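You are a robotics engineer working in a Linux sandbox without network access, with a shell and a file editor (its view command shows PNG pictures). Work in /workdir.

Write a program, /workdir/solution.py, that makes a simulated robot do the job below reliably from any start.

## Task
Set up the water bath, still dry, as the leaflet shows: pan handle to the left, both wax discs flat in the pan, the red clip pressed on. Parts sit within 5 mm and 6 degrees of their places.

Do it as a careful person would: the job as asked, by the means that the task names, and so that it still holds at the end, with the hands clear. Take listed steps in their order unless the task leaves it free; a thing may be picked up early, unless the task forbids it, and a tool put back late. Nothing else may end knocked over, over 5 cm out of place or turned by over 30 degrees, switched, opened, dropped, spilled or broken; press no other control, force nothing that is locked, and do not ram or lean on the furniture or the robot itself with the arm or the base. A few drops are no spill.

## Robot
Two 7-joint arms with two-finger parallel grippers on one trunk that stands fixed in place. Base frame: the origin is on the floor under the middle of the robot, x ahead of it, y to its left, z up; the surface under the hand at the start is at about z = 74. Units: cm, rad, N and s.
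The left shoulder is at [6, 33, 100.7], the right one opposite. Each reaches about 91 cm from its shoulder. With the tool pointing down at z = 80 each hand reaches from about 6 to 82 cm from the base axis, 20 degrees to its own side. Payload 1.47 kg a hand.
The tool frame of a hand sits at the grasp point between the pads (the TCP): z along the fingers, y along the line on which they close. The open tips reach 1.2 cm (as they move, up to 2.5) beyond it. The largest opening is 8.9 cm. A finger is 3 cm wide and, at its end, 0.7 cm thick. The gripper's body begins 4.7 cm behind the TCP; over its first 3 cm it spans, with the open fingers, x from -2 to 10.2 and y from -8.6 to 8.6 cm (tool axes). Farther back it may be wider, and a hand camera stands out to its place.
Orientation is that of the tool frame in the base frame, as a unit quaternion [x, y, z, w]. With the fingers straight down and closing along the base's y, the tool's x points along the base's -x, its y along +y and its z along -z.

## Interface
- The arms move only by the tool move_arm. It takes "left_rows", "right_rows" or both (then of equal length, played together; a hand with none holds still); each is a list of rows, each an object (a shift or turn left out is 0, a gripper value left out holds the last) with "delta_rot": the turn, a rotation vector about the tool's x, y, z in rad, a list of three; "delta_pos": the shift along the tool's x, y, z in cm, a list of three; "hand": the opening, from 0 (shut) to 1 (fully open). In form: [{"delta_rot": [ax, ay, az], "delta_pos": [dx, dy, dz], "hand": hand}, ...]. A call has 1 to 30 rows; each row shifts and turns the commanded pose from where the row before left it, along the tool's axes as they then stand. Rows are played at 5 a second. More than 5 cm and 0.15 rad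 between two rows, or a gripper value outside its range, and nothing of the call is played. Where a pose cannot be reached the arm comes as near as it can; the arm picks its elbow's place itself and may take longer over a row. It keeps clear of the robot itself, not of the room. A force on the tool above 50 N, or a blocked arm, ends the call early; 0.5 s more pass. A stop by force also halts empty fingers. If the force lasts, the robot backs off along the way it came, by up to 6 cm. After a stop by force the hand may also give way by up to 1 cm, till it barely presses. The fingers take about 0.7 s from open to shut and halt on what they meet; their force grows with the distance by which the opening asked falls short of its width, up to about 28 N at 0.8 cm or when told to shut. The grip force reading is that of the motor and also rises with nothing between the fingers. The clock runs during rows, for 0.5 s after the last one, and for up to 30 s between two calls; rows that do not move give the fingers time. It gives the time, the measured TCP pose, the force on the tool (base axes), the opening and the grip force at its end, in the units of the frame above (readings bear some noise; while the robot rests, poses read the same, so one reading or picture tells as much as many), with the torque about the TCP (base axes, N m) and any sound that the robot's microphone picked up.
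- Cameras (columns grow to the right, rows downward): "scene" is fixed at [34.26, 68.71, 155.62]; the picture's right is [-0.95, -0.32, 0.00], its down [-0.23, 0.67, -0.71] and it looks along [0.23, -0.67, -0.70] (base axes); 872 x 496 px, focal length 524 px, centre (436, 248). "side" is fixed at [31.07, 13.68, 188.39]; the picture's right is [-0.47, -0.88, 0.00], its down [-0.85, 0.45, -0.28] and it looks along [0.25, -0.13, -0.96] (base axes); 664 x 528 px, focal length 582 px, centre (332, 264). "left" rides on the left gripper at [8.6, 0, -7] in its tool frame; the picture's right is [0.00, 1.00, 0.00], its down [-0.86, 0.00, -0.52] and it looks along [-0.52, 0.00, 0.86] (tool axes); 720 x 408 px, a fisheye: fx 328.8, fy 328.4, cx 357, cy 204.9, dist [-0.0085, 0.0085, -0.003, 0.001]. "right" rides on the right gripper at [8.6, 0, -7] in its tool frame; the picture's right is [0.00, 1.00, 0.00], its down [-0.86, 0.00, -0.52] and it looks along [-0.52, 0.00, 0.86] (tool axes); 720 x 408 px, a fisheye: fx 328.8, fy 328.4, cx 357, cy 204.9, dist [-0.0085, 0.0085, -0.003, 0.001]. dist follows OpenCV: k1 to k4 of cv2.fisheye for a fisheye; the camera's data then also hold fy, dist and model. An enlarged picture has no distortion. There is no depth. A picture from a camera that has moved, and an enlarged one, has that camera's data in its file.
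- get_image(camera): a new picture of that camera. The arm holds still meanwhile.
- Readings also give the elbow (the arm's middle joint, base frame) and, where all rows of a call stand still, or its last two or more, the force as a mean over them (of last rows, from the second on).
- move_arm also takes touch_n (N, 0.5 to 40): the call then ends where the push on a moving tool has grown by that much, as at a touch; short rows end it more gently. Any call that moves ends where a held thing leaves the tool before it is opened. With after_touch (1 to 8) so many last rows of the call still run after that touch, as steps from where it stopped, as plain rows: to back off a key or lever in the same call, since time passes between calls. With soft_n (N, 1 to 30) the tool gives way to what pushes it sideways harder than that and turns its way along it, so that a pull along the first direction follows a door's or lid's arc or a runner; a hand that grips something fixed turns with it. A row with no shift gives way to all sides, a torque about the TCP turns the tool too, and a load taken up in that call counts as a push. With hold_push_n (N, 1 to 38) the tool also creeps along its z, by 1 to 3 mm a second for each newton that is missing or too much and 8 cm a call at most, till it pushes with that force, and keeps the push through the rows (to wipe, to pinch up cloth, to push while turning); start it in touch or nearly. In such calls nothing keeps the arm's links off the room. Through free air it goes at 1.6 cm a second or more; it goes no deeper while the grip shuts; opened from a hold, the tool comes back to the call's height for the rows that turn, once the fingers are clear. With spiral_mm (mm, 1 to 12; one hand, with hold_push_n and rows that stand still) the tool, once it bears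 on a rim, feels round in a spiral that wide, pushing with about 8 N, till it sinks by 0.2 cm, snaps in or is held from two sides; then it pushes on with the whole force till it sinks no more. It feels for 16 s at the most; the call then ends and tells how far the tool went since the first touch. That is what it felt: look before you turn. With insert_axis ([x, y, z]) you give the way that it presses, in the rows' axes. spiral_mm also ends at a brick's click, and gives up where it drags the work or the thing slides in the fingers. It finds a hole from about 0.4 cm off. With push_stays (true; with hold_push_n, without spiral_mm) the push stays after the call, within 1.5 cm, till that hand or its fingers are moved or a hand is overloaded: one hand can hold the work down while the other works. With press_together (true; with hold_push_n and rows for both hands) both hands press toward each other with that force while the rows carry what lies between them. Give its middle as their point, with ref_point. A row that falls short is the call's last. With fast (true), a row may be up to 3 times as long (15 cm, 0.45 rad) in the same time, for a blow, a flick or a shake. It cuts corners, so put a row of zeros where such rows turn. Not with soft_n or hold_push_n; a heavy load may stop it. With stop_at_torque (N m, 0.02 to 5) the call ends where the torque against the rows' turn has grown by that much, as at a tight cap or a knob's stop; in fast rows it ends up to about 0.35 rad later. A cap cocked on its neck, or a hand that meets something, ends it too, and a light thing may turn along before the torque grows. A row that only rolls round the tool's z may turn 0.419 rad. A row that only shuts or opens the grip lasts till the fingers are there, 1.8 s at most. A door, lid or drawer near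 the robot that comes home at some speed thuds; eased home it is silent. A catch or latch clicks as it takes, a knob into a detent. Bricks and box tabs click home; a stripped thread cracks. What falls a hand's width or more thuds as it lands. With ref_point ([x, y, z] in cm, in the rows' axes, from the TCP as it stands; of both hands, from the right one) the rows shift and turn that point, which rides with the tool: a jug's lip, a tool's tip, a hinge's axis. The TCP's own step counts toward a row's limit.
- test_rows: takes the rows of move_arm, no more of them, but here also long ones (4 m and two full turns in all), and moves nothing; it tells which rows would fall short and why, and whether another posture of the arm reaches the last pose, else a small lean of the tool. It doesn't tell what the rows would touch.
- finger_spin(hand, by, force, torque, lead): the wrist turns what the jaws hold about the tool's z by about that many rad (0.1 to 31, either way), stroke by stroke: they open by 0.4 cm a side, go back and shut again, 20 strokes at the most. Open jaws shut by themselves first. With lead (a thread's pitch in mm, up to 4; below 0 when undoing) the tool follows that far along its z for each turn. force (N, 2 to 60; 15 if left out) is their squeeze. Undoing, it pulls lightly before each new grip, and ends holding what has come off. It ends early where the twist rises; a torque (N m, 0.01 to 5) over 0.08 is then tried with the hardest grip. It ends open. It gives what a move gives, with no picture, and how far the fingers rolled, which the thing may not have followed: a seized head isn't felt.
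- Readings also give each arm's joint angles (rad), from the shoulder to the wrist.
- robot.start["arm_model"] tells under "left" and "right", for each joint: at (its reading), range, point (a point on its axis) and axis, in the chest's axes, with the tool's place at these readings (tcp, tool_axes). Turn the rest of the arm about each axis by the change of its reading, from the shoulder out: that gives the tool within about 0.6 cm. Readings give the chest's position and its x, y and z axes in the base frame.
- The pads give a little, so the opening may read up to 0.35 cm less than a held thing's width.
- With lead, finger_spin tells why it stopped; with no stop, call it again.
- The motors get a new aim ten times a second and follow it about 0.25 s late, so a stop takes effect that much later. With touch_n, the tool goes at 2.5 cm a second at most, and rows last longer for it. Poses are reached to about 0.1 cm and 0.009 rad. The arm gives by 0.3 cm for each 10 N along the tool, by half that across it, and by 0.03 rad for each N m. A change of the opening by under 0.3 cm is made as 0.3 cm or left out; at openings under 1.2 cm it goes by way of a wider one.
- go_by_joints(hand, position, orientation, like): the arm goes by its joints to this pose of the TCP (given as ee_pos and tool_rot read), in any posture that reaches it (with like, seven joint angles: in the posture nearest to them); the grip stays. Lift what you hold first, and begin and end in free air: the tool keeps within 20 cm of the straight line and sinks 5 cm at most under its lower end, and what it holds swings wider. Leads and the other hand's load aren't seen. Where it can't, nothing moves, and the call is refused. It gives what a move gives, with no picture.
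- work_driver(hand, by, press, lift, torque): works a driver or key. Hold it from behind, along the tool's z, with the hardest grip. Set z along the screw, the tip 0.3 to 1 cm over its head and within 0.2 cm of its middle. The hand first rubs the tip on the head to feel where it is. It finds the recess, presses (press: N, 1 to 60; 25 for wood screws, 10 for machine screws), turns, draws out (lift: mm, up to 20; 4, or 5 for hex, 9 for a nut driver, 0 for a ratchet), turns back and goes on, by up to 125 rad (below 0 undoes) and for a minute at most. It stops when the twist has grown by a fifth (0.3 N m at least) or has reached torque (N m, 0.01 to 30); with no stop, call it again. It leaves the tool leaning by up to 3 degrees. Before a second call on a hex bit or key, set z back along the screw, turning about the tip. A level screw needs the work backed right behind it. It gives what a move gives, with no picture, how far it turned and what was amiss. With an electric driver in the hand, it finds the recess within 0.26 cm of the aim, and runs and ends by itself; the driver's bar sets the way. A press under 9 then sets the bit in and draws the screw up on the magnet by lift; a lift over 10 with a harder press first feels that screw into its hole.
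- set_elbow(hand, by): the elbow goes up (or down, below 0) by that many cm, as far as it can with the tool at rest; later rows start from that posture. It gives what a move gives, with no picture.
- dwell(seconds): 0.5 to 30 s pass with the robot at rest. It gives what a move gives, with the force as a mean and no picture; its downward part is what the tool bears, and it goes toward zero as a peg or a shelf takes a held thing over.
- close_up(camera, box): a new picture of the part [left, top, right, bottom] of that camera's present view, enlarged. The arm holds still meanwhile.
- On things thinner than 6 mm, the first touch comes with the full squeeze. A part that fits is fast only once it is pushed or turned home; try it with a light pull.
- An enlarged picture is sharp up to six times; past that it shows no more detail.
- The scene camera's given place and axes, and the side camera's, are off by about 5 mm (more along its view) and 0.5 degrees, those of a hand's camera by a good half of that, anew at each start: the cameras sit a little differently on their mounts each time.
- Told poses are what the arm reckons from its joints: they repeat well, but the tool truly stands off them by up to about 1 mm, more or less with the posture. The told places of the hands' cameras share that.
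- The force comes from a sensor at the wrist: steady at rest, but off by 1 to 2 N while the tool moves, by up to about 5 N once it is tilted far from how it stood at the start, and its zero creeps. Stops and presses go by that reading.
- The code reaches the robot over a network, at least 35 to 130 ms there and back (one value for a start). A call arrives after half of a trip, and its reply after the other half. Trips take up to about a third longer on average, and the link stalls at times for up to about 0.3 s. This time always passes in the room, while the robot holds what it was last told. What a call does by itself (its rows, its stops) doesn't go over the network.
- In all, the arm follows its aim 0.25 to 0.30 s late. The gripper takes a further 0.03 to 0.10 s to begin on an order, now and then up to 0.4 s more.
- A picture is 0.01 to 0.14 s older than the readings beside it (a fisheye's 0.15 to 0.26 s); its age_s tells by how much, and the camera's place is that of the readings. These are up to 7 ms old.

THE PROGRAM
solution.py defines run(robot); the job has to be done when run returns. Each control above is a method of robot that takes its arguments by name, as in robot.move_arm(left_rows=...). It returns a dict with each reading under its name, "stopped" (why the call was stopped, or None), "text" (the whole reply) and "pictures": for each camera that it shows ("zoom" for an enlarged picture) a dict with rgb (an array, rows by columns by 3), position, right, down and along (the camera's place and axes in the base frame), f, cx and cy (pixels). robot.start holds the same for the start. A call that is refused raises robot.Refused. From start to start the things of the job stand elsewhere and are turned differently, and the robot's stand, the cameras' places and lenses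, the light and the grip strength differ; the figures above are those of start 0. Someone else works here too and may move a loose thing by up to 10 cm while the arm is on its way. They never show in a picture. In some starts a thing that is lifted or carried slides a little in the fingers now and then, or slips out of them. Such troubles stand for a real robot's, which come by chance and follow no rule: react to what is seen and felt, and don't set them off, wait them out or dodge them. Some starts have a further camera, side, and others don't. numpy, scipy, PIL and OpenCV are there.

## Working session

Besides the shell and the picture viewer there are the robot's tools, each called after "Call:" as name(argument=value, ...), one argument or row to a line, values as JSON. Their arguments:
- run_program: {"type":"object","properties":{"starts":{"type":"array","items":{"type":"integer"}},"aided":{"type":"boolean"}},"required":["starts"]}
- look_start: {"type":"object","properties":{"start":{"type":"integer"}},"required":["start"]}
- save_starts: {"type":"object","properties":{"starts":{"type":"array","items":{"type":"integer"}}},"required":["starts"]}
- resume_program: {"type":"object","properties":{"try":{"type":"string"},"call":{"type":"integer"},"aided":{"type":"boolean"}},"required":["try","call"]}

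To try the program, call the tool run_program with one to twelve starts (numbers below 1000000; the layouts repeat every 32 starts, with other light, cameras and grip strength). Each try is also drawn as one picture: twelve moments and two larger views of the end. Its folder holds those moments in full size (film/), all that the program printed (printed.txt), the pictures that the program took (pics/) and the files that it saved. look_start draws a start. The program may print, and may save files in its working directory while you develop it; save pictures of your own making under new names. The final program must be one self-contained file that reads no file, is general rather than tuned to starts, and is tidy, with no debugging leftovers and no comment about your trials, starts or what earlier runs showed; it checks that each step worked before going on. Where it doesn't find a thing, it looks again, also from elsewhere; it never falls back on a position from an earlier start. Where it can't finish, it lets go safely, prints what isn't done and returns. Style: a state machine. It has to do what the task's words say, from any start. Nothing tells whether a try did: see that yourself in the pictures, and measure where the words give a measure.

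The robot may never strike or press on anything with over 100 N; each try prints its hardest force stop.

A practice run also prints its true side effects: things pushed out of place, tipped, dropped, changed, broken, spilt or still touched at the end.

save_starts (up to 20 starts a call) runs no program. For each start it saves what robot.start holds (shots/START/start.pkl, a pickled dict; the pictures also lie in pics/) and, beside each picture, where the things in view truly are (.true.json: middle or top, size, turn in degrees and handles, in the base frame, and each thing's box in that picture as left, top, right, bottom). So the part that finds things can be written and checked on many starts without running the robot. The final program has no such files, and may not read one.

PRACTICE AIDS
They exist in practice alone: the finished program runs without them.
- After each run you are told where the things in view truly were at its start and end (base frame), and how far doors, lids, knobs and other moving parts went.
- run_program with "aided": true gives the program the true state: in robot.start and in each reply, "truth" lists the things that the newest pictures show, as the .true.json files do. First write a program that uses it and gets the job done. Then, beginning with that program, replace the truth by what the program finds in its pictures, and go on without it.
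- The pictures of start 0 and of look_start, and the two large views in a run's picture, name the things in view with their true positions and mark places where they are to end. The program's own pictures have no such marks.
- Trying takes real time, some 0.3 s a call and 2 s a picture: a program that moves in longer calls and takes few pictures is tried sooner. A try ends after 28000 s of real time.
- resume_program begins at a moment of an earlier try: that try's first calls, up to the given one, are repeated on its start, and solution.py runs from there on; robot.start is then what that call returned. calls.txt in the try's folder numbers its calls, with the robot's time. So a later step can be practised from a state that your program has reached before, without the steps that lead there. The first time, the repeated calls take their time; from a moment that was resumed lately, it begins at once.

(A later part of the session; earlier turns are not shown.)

```bash
cd /workdir && cat src/50_arm.py src/60_parts.py
```

```text
# ---------------------------------------------------------------------------------------------
# Arms
# ---------------------------------------------------------------------------------------------

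class Trouble(Exception):
    """A step did not go as planned."""


def tool_down(yaw, lean=0.0):
    """Fingers down and the camera on the side `yaw`, then leant so that they point that way."""
    return turn(yaw * EZ) @ turn(-lean * EY) @ np.diag([1.0, -1, -1])


def camera_over(eye, R):
    """The tool pose with the axes R whose camera is at a point."""
    return pose(eye - R @ CAMERA_MOUNT[:3, 3], R)


class Chain:
    """An arm's joints, to tell beforehand what it can reach.  All works on stacks of poses."""

    SPARE, LEAST_ELBOW_BEND, MOST_FOREARM_ROLL, LEAST_WRIST_BEND = 0.22, 0.78, 2.0, 0.25

    def __init__(self, model, chest, tool):
        self.rest, self.tool = np.array(model["at"]), tool
        self.points = apply(chest, model["point"])
        self.axes = unit(model["axis"]) @ chest[:3, :3].T
        self.low, self.high = np.transpose(np.add(model["range"], [self.SPARE, -self.SPARE]))
        self.low[3:6] = self.LEAST_ELBOW_BEND, -self.MOST_FOREARM_ROLL, self.LEAST_WRIST_BEND
        self.high[4] = self.MOST_FOREARM_ROLL

    def forward(self, joints):
        """Tool poses, and the joints' axes and points."""
        R, p = np.tile(np.eye(3), (len(joints), 1, 1)), np.zeros((len(joints), 3))
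        axes, points = [], []
        for axis, point, angle in zip(self.axes, self.points, (joints - self.rest).T):
            axes.append(R @ axis)
            points.append(R @ point + p)
            R = R @ turn(np.outer(angle, axis))
            p = points[-1] - R @ point
        moved = np.tile(np.eye(4), (len(joints), 1, 1))
        moved[:, :3, :3], moved[:, :3, 3] = R, p
        return moved @ self.tool, np.stack(axes, axis=1), np.stack(points, axis=1)

    def solve(self, targets, seed=None, slack=0.2):
        """Joint angles for tool poses, and which of the poses are in easy reach."""
        targets = np.asarray(targets)
        joints = self._guess(targets) if seed is None else np.array(seed, float)
        for _ in range(18):
            tools, axes, points = self.forward(joints)
            twist = rotvec(targets[:, :3, :3] @ tools[:, :3, :3].transpose(0, 2, 1))
            miss = np.hstack([targets[:, :3, 3] - tools[:, :3, 3], 25 * twist])
            rates = np.concatenate([np.cross(axes, tools[:, None, :3, 3] - points), 25 * axes], 2)
            ease = -joints * [0, 0, 0.3, 0, 0.05, 0, 0]
            rest = miss - np.einsum("nj,njk->nk", ease, rates)
            pull = np.linalg.solve(rates.transpose(0, 2, 1) @ rates + np.eye(6), rest[..., None])
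            step = ease + (rates @ pull)[..., 0]
            joints += step / np.maximum(1, np.abs(step).max(axis=1, keepdims=True) / 0.5)
            joints[:, :6] = np.clip(joints[:, :6], self.low[:6], self.high[:6])
        if seed is None:
            joints[:, 6] = wrap(joints[:, 6])
        return joints, (np.linalg.norm(miss, axis=1) < slack) & (np.abs(joints[:, 6]) < self.high[6] + slack / 10)

    def _guess(self, targets):
        wrist = targets[:, :3, 3] - 25 * targets[:, :3, 2] - self.points[0]
        joints = np.tile([0, 0.2, 0, 1.8, 0, 1.2, 0], (len(targets), 1)).astype(float)
        joints[:, 0] = np.arctan2(wrist[:, 1], wrist[:, 0]) * self.axes[0, 2]
        tools, axes, _ = self.forward(joints)
        twist = rotvec(targets[:, :3, :3] @ tools[:, :3, :3].transpose(0, 2, 1))
        joints[:, 6] = np.sum(twist * axes[:, 6], axis=1)
        return joints

    def strain(self, joints):
        """A cost for postures near the limits of reach, or with the upper arm leaning back."""
        excess = [0.05 - joints[:, 1], 1.15 - joints[:, 3], np.abs(joints[:, 4]) - 0.9,
                  0.6 - joints[:, 5], np.abs(joints[:, 6]) - 2.3]
        return np.array([2, 3, 0.5, 2, 2]) @ np.maximum(excess, 0)


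class Arm:
    """One arm with its readings and its camera."""

    def __init__(self, robot, side):
        self.robot, self.side, self.reading = robot, side, robot.start
        chest = pose(robot.start["chest position"], np.transpose(robot.start["chest axes"]))
        self.chain = Chain(robot.start["arm_model"][side], chest, self.tool)
        self.outward = np.sign(self.chain.points[0, 1])
        self.aim = self.seen_tool = self.tool
        self.lens = robot.start["pictures"][side]
        self.camera_error, self.calibrated = np.eye(4), False
        self.parking = pose((56, 50 * self.outward, 111), tool_down(0))

    def read(self, name):
        return np.array(self.reading[f"{self.side}_{name}"], float)

    @property
    def tool(self):
        return pose(self.read("ee_pos"), Rotation.from_quat(self.read("tool_rot")).as_matrix())

    @property
    def gap(self):
        return float(self.read("finger_gap"))

    @property
    def joints(self):
        return self.read("joint angles")

    def rows_to(self, targets, step, turn_step):
        """Rows that lead the commanded pose through the targets, with the pose after each."""
        rows, poses, last = [], [], self.aim
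        for target in targets:
            distance, angle = separation(last, target)
            count, first = int(max(distance / step, angle / turn_step)) + 1, last
            for k in range(1, count + 1):
                poses.append(blend(first, target, k / count))
                change, last = inverse(last) @ poses[-1], poses[-1]
                rows.append({"delta_pos": change[:3, 3].tolist(),
                             "delta_rot": rotvec(change[:3, :3]).tolist()})
        return rows, poses

    def play(self, rows, **options):
        self.reading = self.robot.move_arm(**{self.side + "_rows": rows}, **options)
        return self.reading["stopped"]

    def move(self, targets, step=3.5, turn_step=0.13, gap=None, **options):
        """Go through the target poses; the fingers narrow to `gap` first, or widen to it last.
        Returns why the arm stopped early, or None."""
        rows, poses = self.rows_to(targets, step, turn_step)
        if gap is not None:
            rows[0 if gap < self.gap else -1]["hand"] = float(np.clip(gap / FULL_GAP, 0, 1))
        for first in range(0, len(rows), 30):
            stopped = self.play(rows[first:first + 30], **options)
            self.aim = self.tool if stopped else poses[first:first + 30][-1]
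            if stopped:
                return stopped
        return None

    def set_gap(self, gap):
        self.play([{"hand": float(np.clip(gap / FULL_GAP, 0, 1))}])

    def squeeze(self, width):
        """Shut the fingers firmly on a thing of some width.  Returns whether anything holds them apart."""
        asked = max(width - 1.0, 0.0)
        self.set_gap(asked)
        return self.gap - asked > min(0.3, width / 2)

    def rest(self, seconds=0.5):
        self.reading = self.robot.dwell(seconds=seconds)

    @property
    def swivel(self):
        """How far the elbow has wandered from standing upright."""
        return abs(self.joints[2])

    def raise_elbow(self):
        self.reading = self.robot.set_elbow(hand=self.side, by=15)

    def go_by_joints(self, target):
        joints = self.chain.solve([target])[0][0]
        self.reading = self.robot.go_by_joints(
            hand=self.side, position=target[:3, 3].tolist(),
            orientation=Rotation.from_matrix(target[:3, :3]).as_quat().tolist(),
            like=joints.tolist())
        self.aim = target

    def look(self, points=None):
        """A close-up of some points of the base frame, or of the middle of the camera's view."""
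        self.rest()
        size = np.array(self.lens["rgb"].shape[1::-1])
        middle, half = size / 2, size[1] / 2
        if points is not None:
            local = apply(inverse(self.tool @ CAMERA_MOUNT), points)
            spread = self.lens["f"] * angle_between(local, EZ)[:, None] * unit(local[:, :2])
            pixels = np.clip(spread + [self.lens["cx"], self.lens["cy"]], 0, size)
            half = np.clip(np.ptp(pixels, axis=0).max() / 2 + 10, 40, half)
            middle = np.clip((pixels.min(axis=0) + pixels.max(axis=0)) / 2, half, size - half)
        corners = np.concatenate([middle - half, middle + half])
        picture = self.robot.close_up(camera=self.side, box=[int(c) for c in corners])["pictures"]["zoom"]
        axes = np.transpose([picture[name] for name in ("right", "down", "along")])
        told = pose(picture["position"], Rotation.from_matrix(axes).as_matrix())
        self.seen_tool = told @ inverse(CAMERA_MOUNT)
        return View(picture, told @ self.camera_error, [(fingers_shape(self.gap), self.seen_tool)])

    def calibrate(self):
        """Find how the camera truly sits on its mount from where it sees the fingers."""
        errors = []
        for gap in (6.5, 3.0):
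            self.set_gap(gap)
            view = self.look(apply(self.tool, box_corners(both(1.6), both(gap / 2 + 1.6), (-2.5, finger_reach(gap)))))
            fingers, tool = view.covers.pop()
            fit = fit_shape(fingers, tool, [view], blur=(0.3, 0.2, 0.1, 0.05, 0.03, 0.02, 0.015),
                            hold=np.diag([10, 10, 10, 4e4, 4e4, 4e4]))
            if fit.score > 0.5:
                errors.append(inverse(view.camera) @ tool @ inverse(fit.pose) @ view.camera)
        self.calibrated = len(errors) == 2 and separation(*errors)[0] < 0.12
        if errors:
            self.camera_error = self.camera_error @ blend(errors[0], errors[-1], 0.5)



# ---------------------------------------------------------------------------------------------
# The parts, their grasps and their places
# ---------------------------------------------------------------------------------------------

@dataclass(eq=False)
class Grasp:
    """The TCP's pose in a part's frame, the width between the pads, how poor a hold it is, and
    whether it serves to seat the part or only to move it about."""
    tool: np.ndarray
    width: float
    cost: float = 0.0
    seats: bool = True


def pinches(point, across, down, width, bite, leans, spins=(0,), cost=0.0, slide=1.0, seats=True):
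    """Grasps that close along `across` on a point, with the pads' lowest corner `bite` past it.
    They lean about the closing line, slide towards that corner, and spin about the part's z."""
    grasps = []
    for spin, lean, y in itertools.product(spins, leans, (across, -across)):
        z = turn(lean * DEG * across) @ down
        x = np.cross(y, z)
        dip = x @ down
        aside = np.clip(3 * dip, -slide, slide)
        depth = (bite - (PAD_CORNER - abs(aside)) * abs(dip)) / (z @ down)
        tool = pose(point - aside * x + (depth - finger_reach(width)) * z, np.column_stack([x, y, z]))
        grasps.append(Grasp(pose(R=turn(spin * EZ)) @ tool, width, cost + abs(lean) / 50, seats))
    return grasps


def either_way(*leans):
    return [0] + [sign * lean for lean in leans for sign in both(1)]


POT_GRASPS = pinches((6.94, 0, 4.8), EX, -EZ, 0.44, 1.5, either_way(15, 30), yaws(24), slide=0)
TRIVET_GRASPS = (pinches((0.6, 0, 1.0), EY, -EZ, 7.58, 0.75, either_way(8, 16, 30), yaws(3), slide=0)
                 + pinches((2.92, 0, 1.0), EX, -EZ, 1.73, 0.75, either_way(10), cost=0.5, slide=0,
                           spins=[(gap + off) * DEG for gap in (60, 180, 300) for off in either_way(10, 20)])
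                 + pinches((5.6, 0, 1.0), EY, -EZ, 0.54, 0.75, either_way(15, 30, 45), yaws(3), 1.5, slide=0))
COLLAR_GRASPS = pinches((5.85, 0, 0.9), EX, -EZ, 3.49, 0.65, either_way(8, 16), yaws(24), slide=0)
PAN_GRASPS = (pinches((4.17, 0, 7.2), EX, -EZ, 0.65, 1.4, either_way(15, 30), yaws(24), slide=0)
              + pinches((-7.8, 0, 7.8), EY, -EZ, 1.74, 1.3, either_way(15, 30, 45), cost=0.5, slide=0))
DISC_GRASPS = (pinches((0, 0, 1.1), EX, -EZ, 5.18, 0.7, either_way(4, 8), yaws(8, np.pi), slide=0)
               + pinches((0, 0, 1.1), EX, -EZ, 5.18, 0.8, either_way(16, 30, 45)[1:], yaws(8, np.pi), seats=False))
CLIP_GRASPS = (pinches((SLOT_X, 0, 1.5), EY, -EZ, 2.36, 0.9, either_way(10, 20, 30, 45, 60))
               + pinches((0, 0, 1.6), EX, -EZ, 3.28, 0.9, either_way(10, 20, 30, 45, 60), cost=1.5))
THERMOMETER_GRASPS = (pinches((0, 0, 0.61), EY, -EX, 3.78, 1.3, (0, -15, -25, -35, -45, -55), yaws(24), slide=0.6)
                      + pinches((0, 0, -2.6), EY, -EX, 0.28, 1.1, either_way(20), yaws(24), 1.5, 0, seats=False))


ANY_SPIN = yaws(24)
CLOSE_BLUR = (0.4, 0.25, 0.15, 0.08, 0.05, 0.03)


@dataclass(eq=False)
class Part:
    """A thing of the job.  Its place lies at `offset` from its `base`; `spins` are the turns
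    about its axis that leave it as it is; a part that `follows` takes its base's axes, not the
    warmer's.  It is let go at one of the heights `falls` over its place, and is clear of the rest
    `hover` above that."""
    name: str
    looks: Looks
    grasps: list = ()
    spins: tuple = (0.0,)
    base: "Part" = None
    offset: tuple = (0, 0, 0)
    hover: float = 0.0
    follows: bool = False
    falls: tuple = (0.0,)
    pose: np.ndarray = None
    placed: bool = False

    @property
    def shape(self):
        return self.looks.shape

    def alike(self, T):
        return [T @ pose(R=turn(spin * EZ)) for spin in self.spins]

    def errors(self, T, place):
        """By what distance and angle a pose misses a place."""
        if self.spins is ANY_SPIN:
            return separation(T, place)[0], angle_between(T[:3, 2], place[:3, 2])
        return min((separation(T, same) for same in self.alike(place)), key=lambda error: error[1])

    def fit(self, start, views, others, blur=CLOSE_BLUR, hold=None):
        """Fit the part to some views.  A spin that does not show stays as it is."""
        fit = fit_shape(self.shape, start, views, others, blur, hold)
        if self.spins is ANY_SPIN:
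            fit.pose = pose(fit.pose[:3, 3], turn_onto(start[:3, 2], fit.pose[:3, 2]) @ start[:3, :3])
        return fit

    def settled(self, fit, views, others, blur):
        """The pose of a fit, set level if the views bear that out as well."""
        if tilt(fit.pose) < 12 * DEG:
            level = self.fit(levelled(fit.pose, self.shape.centre), views, others, blur, LEVEL)
            if level.score > fit.score - 0.04:
                return level.pose
        return fit.pose


class Scene:
    """What is known to stand where.  The parts are in the leaflet's order."""

    def __init__(self):
        self.warmer = Part("warmer", WARMER_LOOKS, placed=True)
        self.pot = Part("pot", POT_LOOKS, POT_GRASPS, yaws(2), self.warmer, (0, 0, PLATE_TOP), 2.0)
        self.trivet = Part("trivet", TRIVET_LOOKS, TRIVET_GRASPS, yaws(3), self.pot, (0, 0, 0.45), 7.3,
                           falls=(0, 0.3, 0.6, 1.2))
        self.collar = Part("collar", COLLAR_LOOKS, COLLAR_GRASPS, yaws(2), self.pot, (0, 0, 5.3), 2.5)
        self.pan = Part("pan", PAN_LOOKS, PAN_GRASPS, (0,), self.collar, (0, 0, -3.3), 6.2)
        self.discs = [Part(f"{name} wax disc", DISC_LOOKS, DISC_GRASPS, ANY_SPIN, self.pan, (0, 0, z), 3.0,
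                           falls=np.array([7.7, 8.2]) - z)
                      for name, z in (("lower", 0.33), ("upper", 1.93))]
        self.clip = Part("clip", CLIP_LOOKS, CLIP_GRASPS, (0,), self.pan, (TAB_X - SLOT_X, 0, 8.6), 3.2, True)
        self.thermometer = Part("thermometer", THERMOMETER_LOOKS, THERMOMETER_GRASPS, ANY_SPIN,
                                self.clip, (EYE_X, 0, 2.8), 8.6, True)
        self.parts = [self.pot, self.trivet, self.collar, self.pan, *self.discs, self.clip, self.thermometer]
        self.leaflet = None

    @property
    def board_level(self):
        return 0.0 if self.warmer.pose is None else self.warmer.pose[2, 3]

    @property
    def table_level(self):
        return self.board_level - BOARD_THICKNESS

    def ground(self):
        return [(shape, self.warmer.pose) for shape in (BOARD, TABLE) if self.warmer.pose is not None]

    def fixtures(self):
        if self.warmer.pose is None:
            return []
        return [(shape, self.warmer.pose) for shape in (BLOCK, PEG)] + [self.leaflet] * bool(self.leaflet)

    def things(self, without=None):
        """All that stands on the ground, as (shape, pose) pairs."""
        return self.fixtures() + [(part.shape, part.pose) for part in [self.warmer] + self.parts
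                                  if part is not without and part.pose is not None]

    def things_at_turn(self, part):
        """What will stand around when all parts before this one are in their places."""
        index = self.parts.index(part)
        return (self.fixtures() + [(p.shape, p.pose if p.placed else self.seat(p)) for p in [self.warmer] + self.parts[:index]]
                + [(p.shape, p.pose) for p in self.parts[index + 1:] if p.pose is not None])

    def seat(self, part):
        """Where a part belongs."""
        base = part.base.pose if part.base.placed else self.seat(part.base)
        if not part.follows:
            base = pose(base[:3, 3], self.warmer.pose[:3, :3])
        return base @ pose(part.offset)
```

```bash
cd /workdir && cat src/70_planner.py src/80_skills.py
```

```text
# ---------------------------------------------------------------------------------------------
# Planning
# ---------------------------------------------------------------------------------------------

LEAST_ROOM, TRAVEL_ROOM, STANDOFF_ROOM = 0.15, 1.5, 2.0
TRAVEL_HEIGHT, LIFT = 4.0, 4.5


@dataclass
class Hold:
    """A hand on a part that lies at `place`.  Opened to `gap`, the hand comes and goes along
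    the shift `standoff`."""
    arm: Arm
    grasp: Grasp
    place: np.ndarray
    gap: float
    standoff: np.ndarray
    cost: float

    @property
    def tool(self):
        return self.place @ self.grasp.tool


def reach_costs(arm, tools, rise):
    """The strain of taking each tool pose and of rising from it; infinite out of reach."""
    costs = np.full(len(tools), np.inf)
    slant = angle_between(tools[:, :3, 2], -EZ)
    index = np.flatnonzero(slant < 80 * DEG)
    if len(index):
        low, low_reached = arm.chain.solve(tools[index])
        high, high_reached = arm.chain.solve(tools[index] + pose(rise * EZ) - np.eye(4), low)
        strain = np.maximum(arm.chain.strain(low), arm.chain.strain(high)) + 0.8 * slant[index] ** 3
        costs[index] = np.where(low_reached & high_reached, strain, np.inf)
    return costs


class Site:
    """The ways for an arm to hold a part at one of some poses, of which lower ones are better.
    With a `hover`, the part is put there from that high above; with none, it is taken away."""

    def __init__(self, arm, shape, grasps, places, things, ground, hover=None):
        self.arm, self.shape, self.grasps, self.places = arm, shape, grasps, np.array(places)
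        self.things, self.ground, self.hover = things, ground, hover
        self.openings = (0.7,) if hover else (1.6, 0.8)
        self._costs, self._holds = {}, {}

    def bar(self, indices):
        self._costs.update((index, np.array([np.inf])) for index in indices)

    def least_costs(self, indices):
        """Lower bounds for the costs of some grasps."""
        fresh = [index for index in indices if index not in self._costs]
        if fresh:
            tools = self.places @ np.array([self.grasps[index].tool for index in fresh])[:, None]
            costs = reach_costs(self.arm, tools.reshape(-1, 4, 4), self.hover or LIFT)
            heights = self.places[:, 2, 3] - self.places[:, 2, 3].min()
            self._costs.update(zip(fresh, costs.reshape(len(fresh), -1) + heights))
        return np.array([self._costs[index].min() for index in indices])

    def hold(self, index):
        """The best hold with one of the grasps, or None."""
        if index not in self._holds:
            self.least_costs([index])
            best, costs = None, self._costs[index]
            for k in np.argsort(costs):
                if costs[k] >= (best.cost - 0.3 if best else np.inf):
                    break
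                hold = self._try(self.grasps[index], self.places[k], costs[k])
                if hold and (best is None or hold.cost < best.cost):
                    best = hold
            self._holds[index], self._costs[index] = best, np.array([best.cost if best else np.inf])
        return self._holds[index]

    def _try(self, grasp, place, cost):
        tool, shut = place @ grasp.tool, hand_shape(grasp.width)
        if clearance(shut, tool, self.ground, 1) < 0.1 or any(
                clearance(shut, shifted(tool, up * EZ), self.things, 1) < LEAST_ROOM
                for up in np.arange(0, self.hover or 1, 1.5)):
            return None
        ways = [-tool[:3, 2], unit(EZ - tool[2, 1] * tool[:3, 1])]
        best = None
        for extra, way in itertools.product(self.openings, ways[:1 + (angle_between(*ways) > 5 * DEG)]):
            gap = min(grasp.width + extra, FULL_GAP)
            room, length = self._way_out(hand_shape(gap), tool, way, place)
            total = cost + 3 * max(0.4 * self.openings[0] - room, 0)
            if room >= LEAST_ROOM and (best is None or total < best.cost) \
                    and self.arm.chain.solve([shifted(tool, length * way)])[1][0]:
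                best = Hold(self.arm, grasp, place, gap, length * way, total)
            if best and room >= 0.4 * extra:
                break
        return best

    def _way_out(self, hand, tool, way, place):
        """The least room of the open hand along a way, and how far it must go to be clear."""
        things, least = self.things + [(self.shape, place)], np.inf
        for length in (0, 1, 2, 3, 4.5, 6, 7.5, 9, 10.5, 12, 14, 16, 18):
            room = clearance(hand, shifted(tool, length * way), things, STANDOFF_ROOM)
            least, clear = min(least, room), room >= STANDOFF_ROOM
            if length and not self.hover and least >= LEAST_ROOM:
                carried = clearance(self.shape, shifted(place, length * way), self.things, TRAVEL_ROOM)
                if carried < -0.15:
                    break
                clear = clear and carried >= TRAVEL_ROOM and length * way[2] > TRAVEL_HEIGHT + 0.2
            if clear or least < LEAST_ROOM:
                return least, length
        return 0.0, 0.0


def best_move(sources, targets, limit=np.inf):
    """The cheapest pair of holds, with one arm and one grasp, from some sites to others."""
    options = []
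    for source, target in zip(sources, targets):
        indices = np.arange(len(source.grasps))
        bounds = source.least_costs(indices) + [grasp.cost for grasp in source.grasps]
        indices = indices[np.isfinite(bounds)]
        options += [(bound, index, source, target)
                    for index, bound in zip(indices, bounds[indices] + target.least_costs(indices))]
    best = None
    for bound, index, source, target in sorted(options, key=lambda option: option[0]):
        if bound >= limit:
            break
        pick = source.hold(index)
        put = pick and target.hold(index)
        if put and pick.grasp.cost + pick.cost + put.cost < limit:
            best = Move(pick, put)
            limit = best.cost - 0.2
    return best


@dataclass
class Move:
    pick: Hold
    put: Hold

    @property
    def cost(self):
        return self.pick.grasp.cost + self.pick.cost + self.put.cost


class Planner:
    """Chooses how a part gets to its seat: at once, or by way of a free spot on the board."""

    def __init__(self, scene, arms, part, grasps=None):
        self.scene, self.arms, self.part, self.grasps = scene, arms, part, grasps or part.grasps
        self.now, self.then = scene.things(part), scene.things_at_turn(part)
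        self.seats = self.seat_sites(part.alike(scene.seat(part)))

    def seat_sites(self, seats):
        sites = self.sites([shifted(T, fall * EZ) for T in seats for fall in self.part.falls],
                           self.then, self.part.hover)
        for site in sites:
            site.bar([index for index, grasp in enumerate(self.grasps) if not grasp.seats])
        return sites

    def sites(self, places, things, hover=None):
        return [Site(arm, self.part.shape, self.grasps, places, things, self.scene.ground(), hover)
                for arm in self.arms]

    def direct(self):
        """The move to the seat, once it is the part's turn."""
        return best_move(self.sites([self.part.pose], self.then), self.seats)

    def free_spots(self, stance):
        """Groups of poses on the board in which the part would lie clear of all else, best first."""
        shape, warmer = self.part.shape, self.scene.warmer.pose
        spots = []
        for x, y in itertools.product(range(-32, 33, 4), range(-13, 12, 4)):
            places, rooms = [], []
            for yaw in yaws(8):
                R = turn(yaw * EZ) @ stance
                T = pose((x, y, 0) - R @ shape.centre * [1, 1, 0] - (shape.outline @ R[2]).min() * EZ, R)
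                if np.all(BOARD.solids[0].distance(apply(T, shape.outline) * [1, 1, 0] - EZ) < 0):
                    places.append(warmer @ T)
                    rooms.append(clearance(shape, places[-1], self.now + self.then, 7))
            places = [T for T, room in zip(places, rooms) if room > 1.5]
            if places:
                way = separation(places[0], self.part.pose)[0]
                spots.append((0.05 * way + 0.06 * abs(x) - np.sum(rooms) / 8, places))
        return [places for _, places in sorted(spots, key=lambda spot: spot[0])]

    def by_spot(self):
        """A move to a spot from which the seat can be reached, and the cost of both moves."""
        sources, best, limit = self.sites([self.part.pose], self.now), None, np.inf
        for tried, places in enumerate(self.free_spots(self.part.looks.stances[0])[:12]):
            for place in places:
                first = best_move(sources, self.sites([place], self.now, LIFT), limit)
                second = first and best_move(self.sites([place], self.then), self.seats, limit - first.cost)
                if second:
                    best, limit = first, first.cost + second.cost
            if best and tried >= 1:
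                break
        return best, limit


def route(arm, target, bodies, scene, things):
    """Tool poses that lead to a target.  The straight way is raised, and drawn towards the
    shoulder, as far as reach and the things in the way ask.  `bodies` are the (shape, pose)
    pairs that ride with the tool."""
    first, last = arm.chain.solve([arm.aim, target])[0]
    first[6] = arm.joints[6] + wrap(first[6] - arm.joints[6])
    count = int(max(separation(arm.aim, target)[0] / 3, np.abs(last - first).max() / 0.13)) + 2
    line = arm.chain.forward(np.linspace(first, last, count))[0]
    line[:, :3, 3] = np.linspace(arm.aim[:3, 3], target[:3, 3], count)
    line[0], line[-1] = arm.aim, target
    inward = unit((arm.chain.points[0] - line[count // 2, :3, 3]) * [1, 1, 0])
    grid = np.tile(line[:, None, None], (1, 16, 5, 1, 1))
    grid[..., :3, 3] += 1.5 * np.arange(16)[:, None, None] * EZ + 2.5 * np.arange(5)[:, None] * inward
    seeds = np.repeat(np.linspace(first, last, count), 16 * 5, axis=0)
    reached = arm.chain.solve(grid.reshape(-1, 4, 4), seeds)[1].reshape(grid.shape[:3])
    start, goal = (0, 0, 0), (count - 1, 0, 0)
    reached[goal] = True

    @lru_cache(maxsize=None)
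    def room(node):
        return min(clearance(shape, grid[node] @ T, things, TRAVEL_ROOM) for shape, T in bodies)

    def roomy(node):
        lowest = min(apply(grid[node] @ T, shape.outline)[:, 2].min() for shape, T in bodies)
        return lowest > scene.board_level + TRAVEL_HEIGHT and room(node) >= TRAVEL_ROOM

    def length(a, b):
        return np.linalg.norm(np.subtract(a, b) * [3, 1.5, 3.5])

    queue, paths = [(0.0, 0.0, [start])], {}
    while queue:
        _, cost, path = heapq.heappop(queue)
        node = path[-1]
        sideways = len(path) > 1 and node[::2] != path[-2][::2]
        if node in paths or (sideways and not roomy(node)) \
                or room(node) < min(LEAST_ROOM, room(start) - 0.1, room(goal) - 0.1):
            continue
        if node == goal:
            return [grid[step] for step in path[1:]]
        paths[node] = path
        steps = itertools.product((0, 1), (-1, 0, 1), (-1, 0, 1)) if roomy(node) else ((0, -1, 0), (0, 1, 0))
        for step in steps:
            ahead = tuple(int(k) for k in np.add(node, step))
            if min(ahead) >= 0 and np.all(np.less(ahead, reached.shape)) and reached[ahead] and ahead not in paths:
                further = cost + length(node, ahead)
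                heapq.heappush(queue, (further + 1.2 * length(ahead, goal), further, path + [ahead]))
    raise Trouble(f"the {arm.side} hand finds no free way")


def vantages(arm, shape, T, things, ground):
    """Two tool poses from which the hand's camera sees much of a thing, from different sides."""
    centre, tools, costs = apply(T, shape.centre), [], []
    for further, yaw, lean in itertools.product((0, 6), yaws(12), (0, 18, 36, 54)):
        R = tool_down(yaw, lean * DEG)
        eye = centre - (15 + 1.3 * shape.radius + further) * R @ CAMERA_MOUNT[:3, 2]
        tools.append(camera_over(eye, R))
        costs.append(0.05 * further)
    tools = np.array(tools)
    costs += reach_costs(arm, tools, 1.5)
    eyes, joints = (tools @ CAMERA_MOUNT)[:, :3, 3], arm.chain.solve(tools)[0]
    for k in np.flatnonzero(np.isfinite(costs)):
        if clearance(hand_shape(FULL_GAP), tools[k], things + ground + [(shape, T)], 3) < 3:
            costs[k] = np.inf
        else:
            edges = apply(T, shape.edges[facing_edges(shape, apply(inverse(T), eyes[k])), :3])
            costs[k] += 5 * np.mean(~in_sight(edges, eyes[k], things + [(fingers_shape(FULL_GAP), tools[k])]))
    apart = angle_between(eyes[:, None] - centre, eyes[None] - centre)
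    pairs = ((costs + 0.15 * np.linalg.norm(joints - arm.joints, axis=1))[:, None] + costs[None]
             + 0.15 * np.linalg.norm(joints[:, None] - joints[None], axis=2)
             + 4 * np.maximum(35 * DEG - apart, 0))
    if not np.isfinite(pairs.min()):
        raise Trouble(f"the {arm.side} hand finds no place to look from")
    return tools[list(np.unravel_index(pairs.argmin(), pairs.shape))]


# ---------------------------------------------------------------------------------------------
# Skills
# ---------------------------------------------------------------------------------------------

WORKSPACE = np.array([(36, -62, 72), (100, 62, 88)])
FIRST_STATIONS = [((61, 40, 115), 0, 22), ((61, 13, 115), 0, 22)]
LAST_STATIONS = [((54, 48, 116), -50, 15), ((64, 24, 112), -80, 25), ((57, 9, 114), -20, 30)]
GOOD_SCORE = 0.45
TOUCH = 2.5


class Lost(Trouble):
    """A thing is not where it was believed to be."""


class Worker:
    """Moves the arms about the scene, looks at it, and keeps what is known of it up to date."""

    def __init__(self, robot):
        self.arms = [Arm(robot, side) for side in ("left", "right")]
        self.scene = Scene()
        self.arm = None
        self.held = None
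        self.grip = None

    def nearest_arm(self, T):
        return min(self.arms, key=lambda arm: np.linalg.norm(arm.chain.points[0] - T[:3, 3]))

    def travel(self, arm, target, gap=None):
        """Take a hand through free air to a pose, with the other hand out of the way."""
        if self.arm not in (None, arm) or (arm.swivel > 1.2 and not self.held and target is not arm.parking):
            self.park()
        self.arm = arm
        bodies = [(hand_shape(min(arm.gap, gap or FULL_GAP)), np.eye(4))]
        if self.held:
            bodies.append((self.held.shape, inverse(self.grip.tool)))
        path = route(arm, target, bodies, self.scene, self.scene.things(self.held))
        self.follow(path, gap=gap)
        if 0.4 < arm.swivel < 1.3 and arm.joints[1] > 0.3:
            arm.raise_elbow()

    def follow(self, path, **options):
        stopped = self.arm.move(path, **options)
        if stopped:
            raise Trouble(f"the {self.arm.side} arm stopped: {stopped}")
        if separation(self.arm.tool, path[-1])[0] > 0.8:
            self.arm.aim = self.arm.tool
            raise Trouble(f"the {self.arm.side} arm fell short")

    def park(self):
        if self.arm:
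            self.travel(self.arm, self.arm.parking, FULL_GAP)
            if self.arm.swivel > 0.4:
                self.arm.go_by_joints(self.arm.parking)
        self.arm = None

    # Looking

    def stations(self, thorough):
        """Rounds of (arm, tool pose) to look from: over the workspace, over the bath, and from elsewhere."""
        def spread(stations):
            return [(arm, pose((x, y * arm.outward, z), tool_down(yaw * arm.outward * DEG, lean * DEG)))
                    for arm in sorted(self.arms, key=lambda arm: arm is not self.arm)
                    for (x, y, z), yaw, lean in stations]

        yield spread(FIRST_STATIONS), not thorough
        if self.scene.warmer.pose is not None:
            arm = self.nearest_arm(self.scene.warmer.pose)
            tools = [camera_over(self.scene.warmer.pose[:3, 3] + shift, tool_down(-30 * DEG * arm.outward, lean * DEG))
                     for shift, lean in (((1, 0, 42), 30), ((-9, 5 * arm.outward, 39), 45))]
            yield [(arm, tool) for tool in tools], True
        yield spread(LAST_STATIONS), True

    def survey(self, thorough):
        """Look over the workspace and find all that is not in its place yet."""
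        views = []
        for stations, enough in self.stations(thorough):
            for arm, tool in stations:
                self.travel(arm, tool, FULL_GAP)
                if not arm.calibrated:
                    arm.calibrate()
                    arm.set_gap(FULL_GAP)
                views.append(arm.look())
            if self.find_fixtures(views) and enough and self.find_parts(views):
                return

    def find_fixtures(self, views):
        scene = self.scene
        if scene.warmer.pose is None:
            fit = search(WARMER_LOOKS, views, [(Evidence(views, *WORKSPACE), np.arange(77, 83.1, 0.8))], [])
            if fit is None:
                return False
            scene.warmer.pose = levelled(fit.pose, WARMER.centre)
        if scene.leaflet is None:
            behind = apply(scene.warmer.pose, BOARD.outline)[:, 0].max() + 1.5
            evidence = Evidence(views, (behind, *WORKSPACE[0, 1:]), WORKSPACE[1])
            fit = search(LEAFLET_LOOKS, views, [(evidence, [scene.table_level])], [], SLIDING)
            scene.leaflet = (LEAFLET, fit.pose) if fit else (LEAFLET_ROOM, scene.warmer.pose @ LEAFLET_ROOM_PLACE)
        return True

    def find_parts(self, views):
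        """Search the board and the table, and at any height the bath and where a part last was."""
        scene = self.scene

        def around(T, height):
            low, high = np.add(T[:3, 3] * [1, 1, 0], [(-14, -14, WORKSPACE[0, 2]), (14, 14, scene.board_level + height)])
            return Evidence(views, low, high), np.arange(scene.table_level, high[2], 0.8)

        loose = {part: part.pose for part in scene.parts if not part.placed}
        for part in loose:
            part.pose = None
        height = max(apply(T, shape.outline)[:, 2].max() for shape, T in scene.things() if shape.radius < 15)
        areas = [(Evidence(views, *WORKSPACE), (scene.board_level, scene.table_level)),
                 around(scene.warmer.pose, height - scene.board_level + 1)]
        for part, last in loose.items():
            others = scene.things()
            fit = search(part.looks, views, areas + ([] if last is None else [around(last, 6)]), others)
            if fit:
                part.pose = part.settled(fit, views, others, CLOSE_BLUR[1:4])
                if abs(part.pose[2, 3] - scene.board_level) < 0.3:
                    part.pose[2, 3] = scene.board_level
        lower, upper = scene.discs
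        if not lower.placed and upper.pose is not None and (
                lower.pose is None or separation(upper.pose, scene.seat(lower))[0] < 2):
            lower.pose, upper.pose = upper.pose, lower.pose
        return all(part.pose is not None for part in loose)

    def inspect(self, part, arm=None):
        """Measure a part's pose from close by."""
        arm, scene = arm or self.nearest_arm(part.pose), self.scene
        others = scene.things(part)
        views = []
        for tool in vantages(arm, part.shape, part.pose, others, scene.ground()):
            self.travel(arm, tool, FULL_GAP)
            views.append(arm.look(apply(part.pose, part.shape.outline * 1.2)))
        fit = part.fit(part.pose, views, others)
        if fit.score < GOOD_SCORE or np.nanmin(fit.scores) < GOOD_SCORE - 0.1:
            raise Lost(f"the {part.name} is not where it was")
        part.pose = part.settled(fit, views, others, CLOSE_BLUR[2:])

    def glance(self, part, view):
        """Follow a part at rest in one more view; returns how far it lay off."""
        fit = part.fit(part.pose, [view], self.scene.things(part), hold=SLIDING)
        if fit.score < GOOD_SCORE:
            raise Lost(f"the {part.name} is not where it was")
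        moved, part.pose = separation(part.pose, fit.pose)[0], fit.pose
        return moved

    def measure_grip(self, also=None):
        """See how the held part sits in the fingers, and where the part `also` stands."""
        arm, part = self.arm, self.held
        points = [apply(arm.tool @ inverse(self.grip.tool), part.shape.outline * 1.15)]
        if also:
            points.append(apply(also.pose, also.shape.outline))
        view = arm.look(np.vstack(points))
        tool, others = arm.seen_tool, self.scene.things(part)
        axes = np.kron(np.eye(2), tool[:3, :3])
        hold = axes @ np.diag([1, 100, 1, 300, 5, 300]) @ axes.T
        best = Fit(None)
        for swing in (0, 12, -12, 25, -25):
            start = tool @ pose(R=turn(swing * DEG * EY)) @ inverse(self.grip.tool)
            fit = part.fit(start, [view], others, hold=hold)
            best = max(best, fit, key=lambda fit: fit.score)
            if best.score > GOOD_SCORE + 0.15:
                break
        if best.score < GOOD_SCORE:
            raise Trouble(f"the {part.name} is not seen in the fingers")
        part.pose, self.grip = best.pose, Grasp(inverse(best.pose) @ tool, self.grip.width)
        if also:
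            self.glance(also, view)

    # Handling

    def feel_towards(self, target, way, slow=0.8):
        """Move to a pose, slowly over the last stretch along `way`.  Returns whether a touch ended it."""
        stopped = None
        if (target[:3, 3] - self.arm.aim[:3, 3]) @ unit(way) > slow:
            stopped = self.arm.move([shifted(target, -slow * unit(way))], step=0.4, touch_n=TOUCH)
        return bool(stopped or self.arm.move([target], step=0.12, touch_n=TOUCH))

    def grasp(self, part, hold):
        """From the standoff, close the fingers on a part."""
        arm, tool = hold.arm, part.pose @ hold.grasp.tool
        self.follow([shifted(tool, hold.standoff)])
        if self.feel_towards(tool, -hold.standoff) and separation(arm.tool, tool)[0] > 0.3:
            arm.move([shifted(tool, hold.standoff)])
            raise Lost(f"the fingers met something on their way to the {part.name}")
        if not arm.squeeze(hold.grasp.width) or abs(arm.gap - hold.grasp.width) > 0.45:
            arm.set_gap(hold.gap)
            arm.move([shifted(tool, hold.standoff)])
            raise Lost(f"the fingers missed the {part.name}")
        self.held, self.grip, part.placed = part, hold.grasp, False

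    def lift(self, shift):
        start = self.arm.aim
        self.follow([shifted(start, up * EZ) for up in (0.2, 0.6)] + [shifted(start, shift)], step=1.2)

    def release(self, hold):
        """Open the fingers and draw them back."""
        arm, part = self.arm, self.held
        part.pose, self.held = arm.tool @ inverse(self.grip.tool), None
        arm.set_gap(hold.gap)
        self.follow([shifted(arm.aim, hold.standoff)], step=1.0)

    def withdraw(self):
        """Rise from whatever the hand has come to, as far as there is room."""
        arm, things = self.arm, self.scene.things(self.held)
        hand, arm.aim = hand_shape(arm.gap), arm.tool
        least, top = min(LEAST_ROOM, clearance(hand, arm.aim, things, 1) - 0.1), arm.aim
        while top[2, 3] < min(arm.aim[2, 3] + 10, self.scene.board_level + 24):
            higher = shifted(top, EZ)
            if clearance(hand, higher, things, 1) < least or not arm.chain.solve([higher])[1][0]:
                break
            top = higher
        arm.move([top], step=1.0)

    def set_down(self):
        """Put the held part on a free spot of the board."""
        planner = Planner(self.scene, [self.arm], self.held, [self.grip])
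        for stance in (self.held.looks.stances[0], (self.arm.tool @ inverse(self.grip.tool))[:3, :3]):
            for places in planner.free_spots(stance):
                raised = [shifted(T, up * EZ) for T in places for up in (0, 0.5, 1.5, 3)]
                hold = planner.sites(raised, planner.now, LIFT)[0].hold(0)
                if hold:
                    self.travel(self.arm, shifted(hold.tool, LIFT * EZ))
                    self.feel_towards(shifted(hold.tool, -3.5 * EZ), -EZ, LIFT + 1)
                    self.release(hold)
                    return
        raise Trouble(f"there is no place to set the {self.held.name} down")
```

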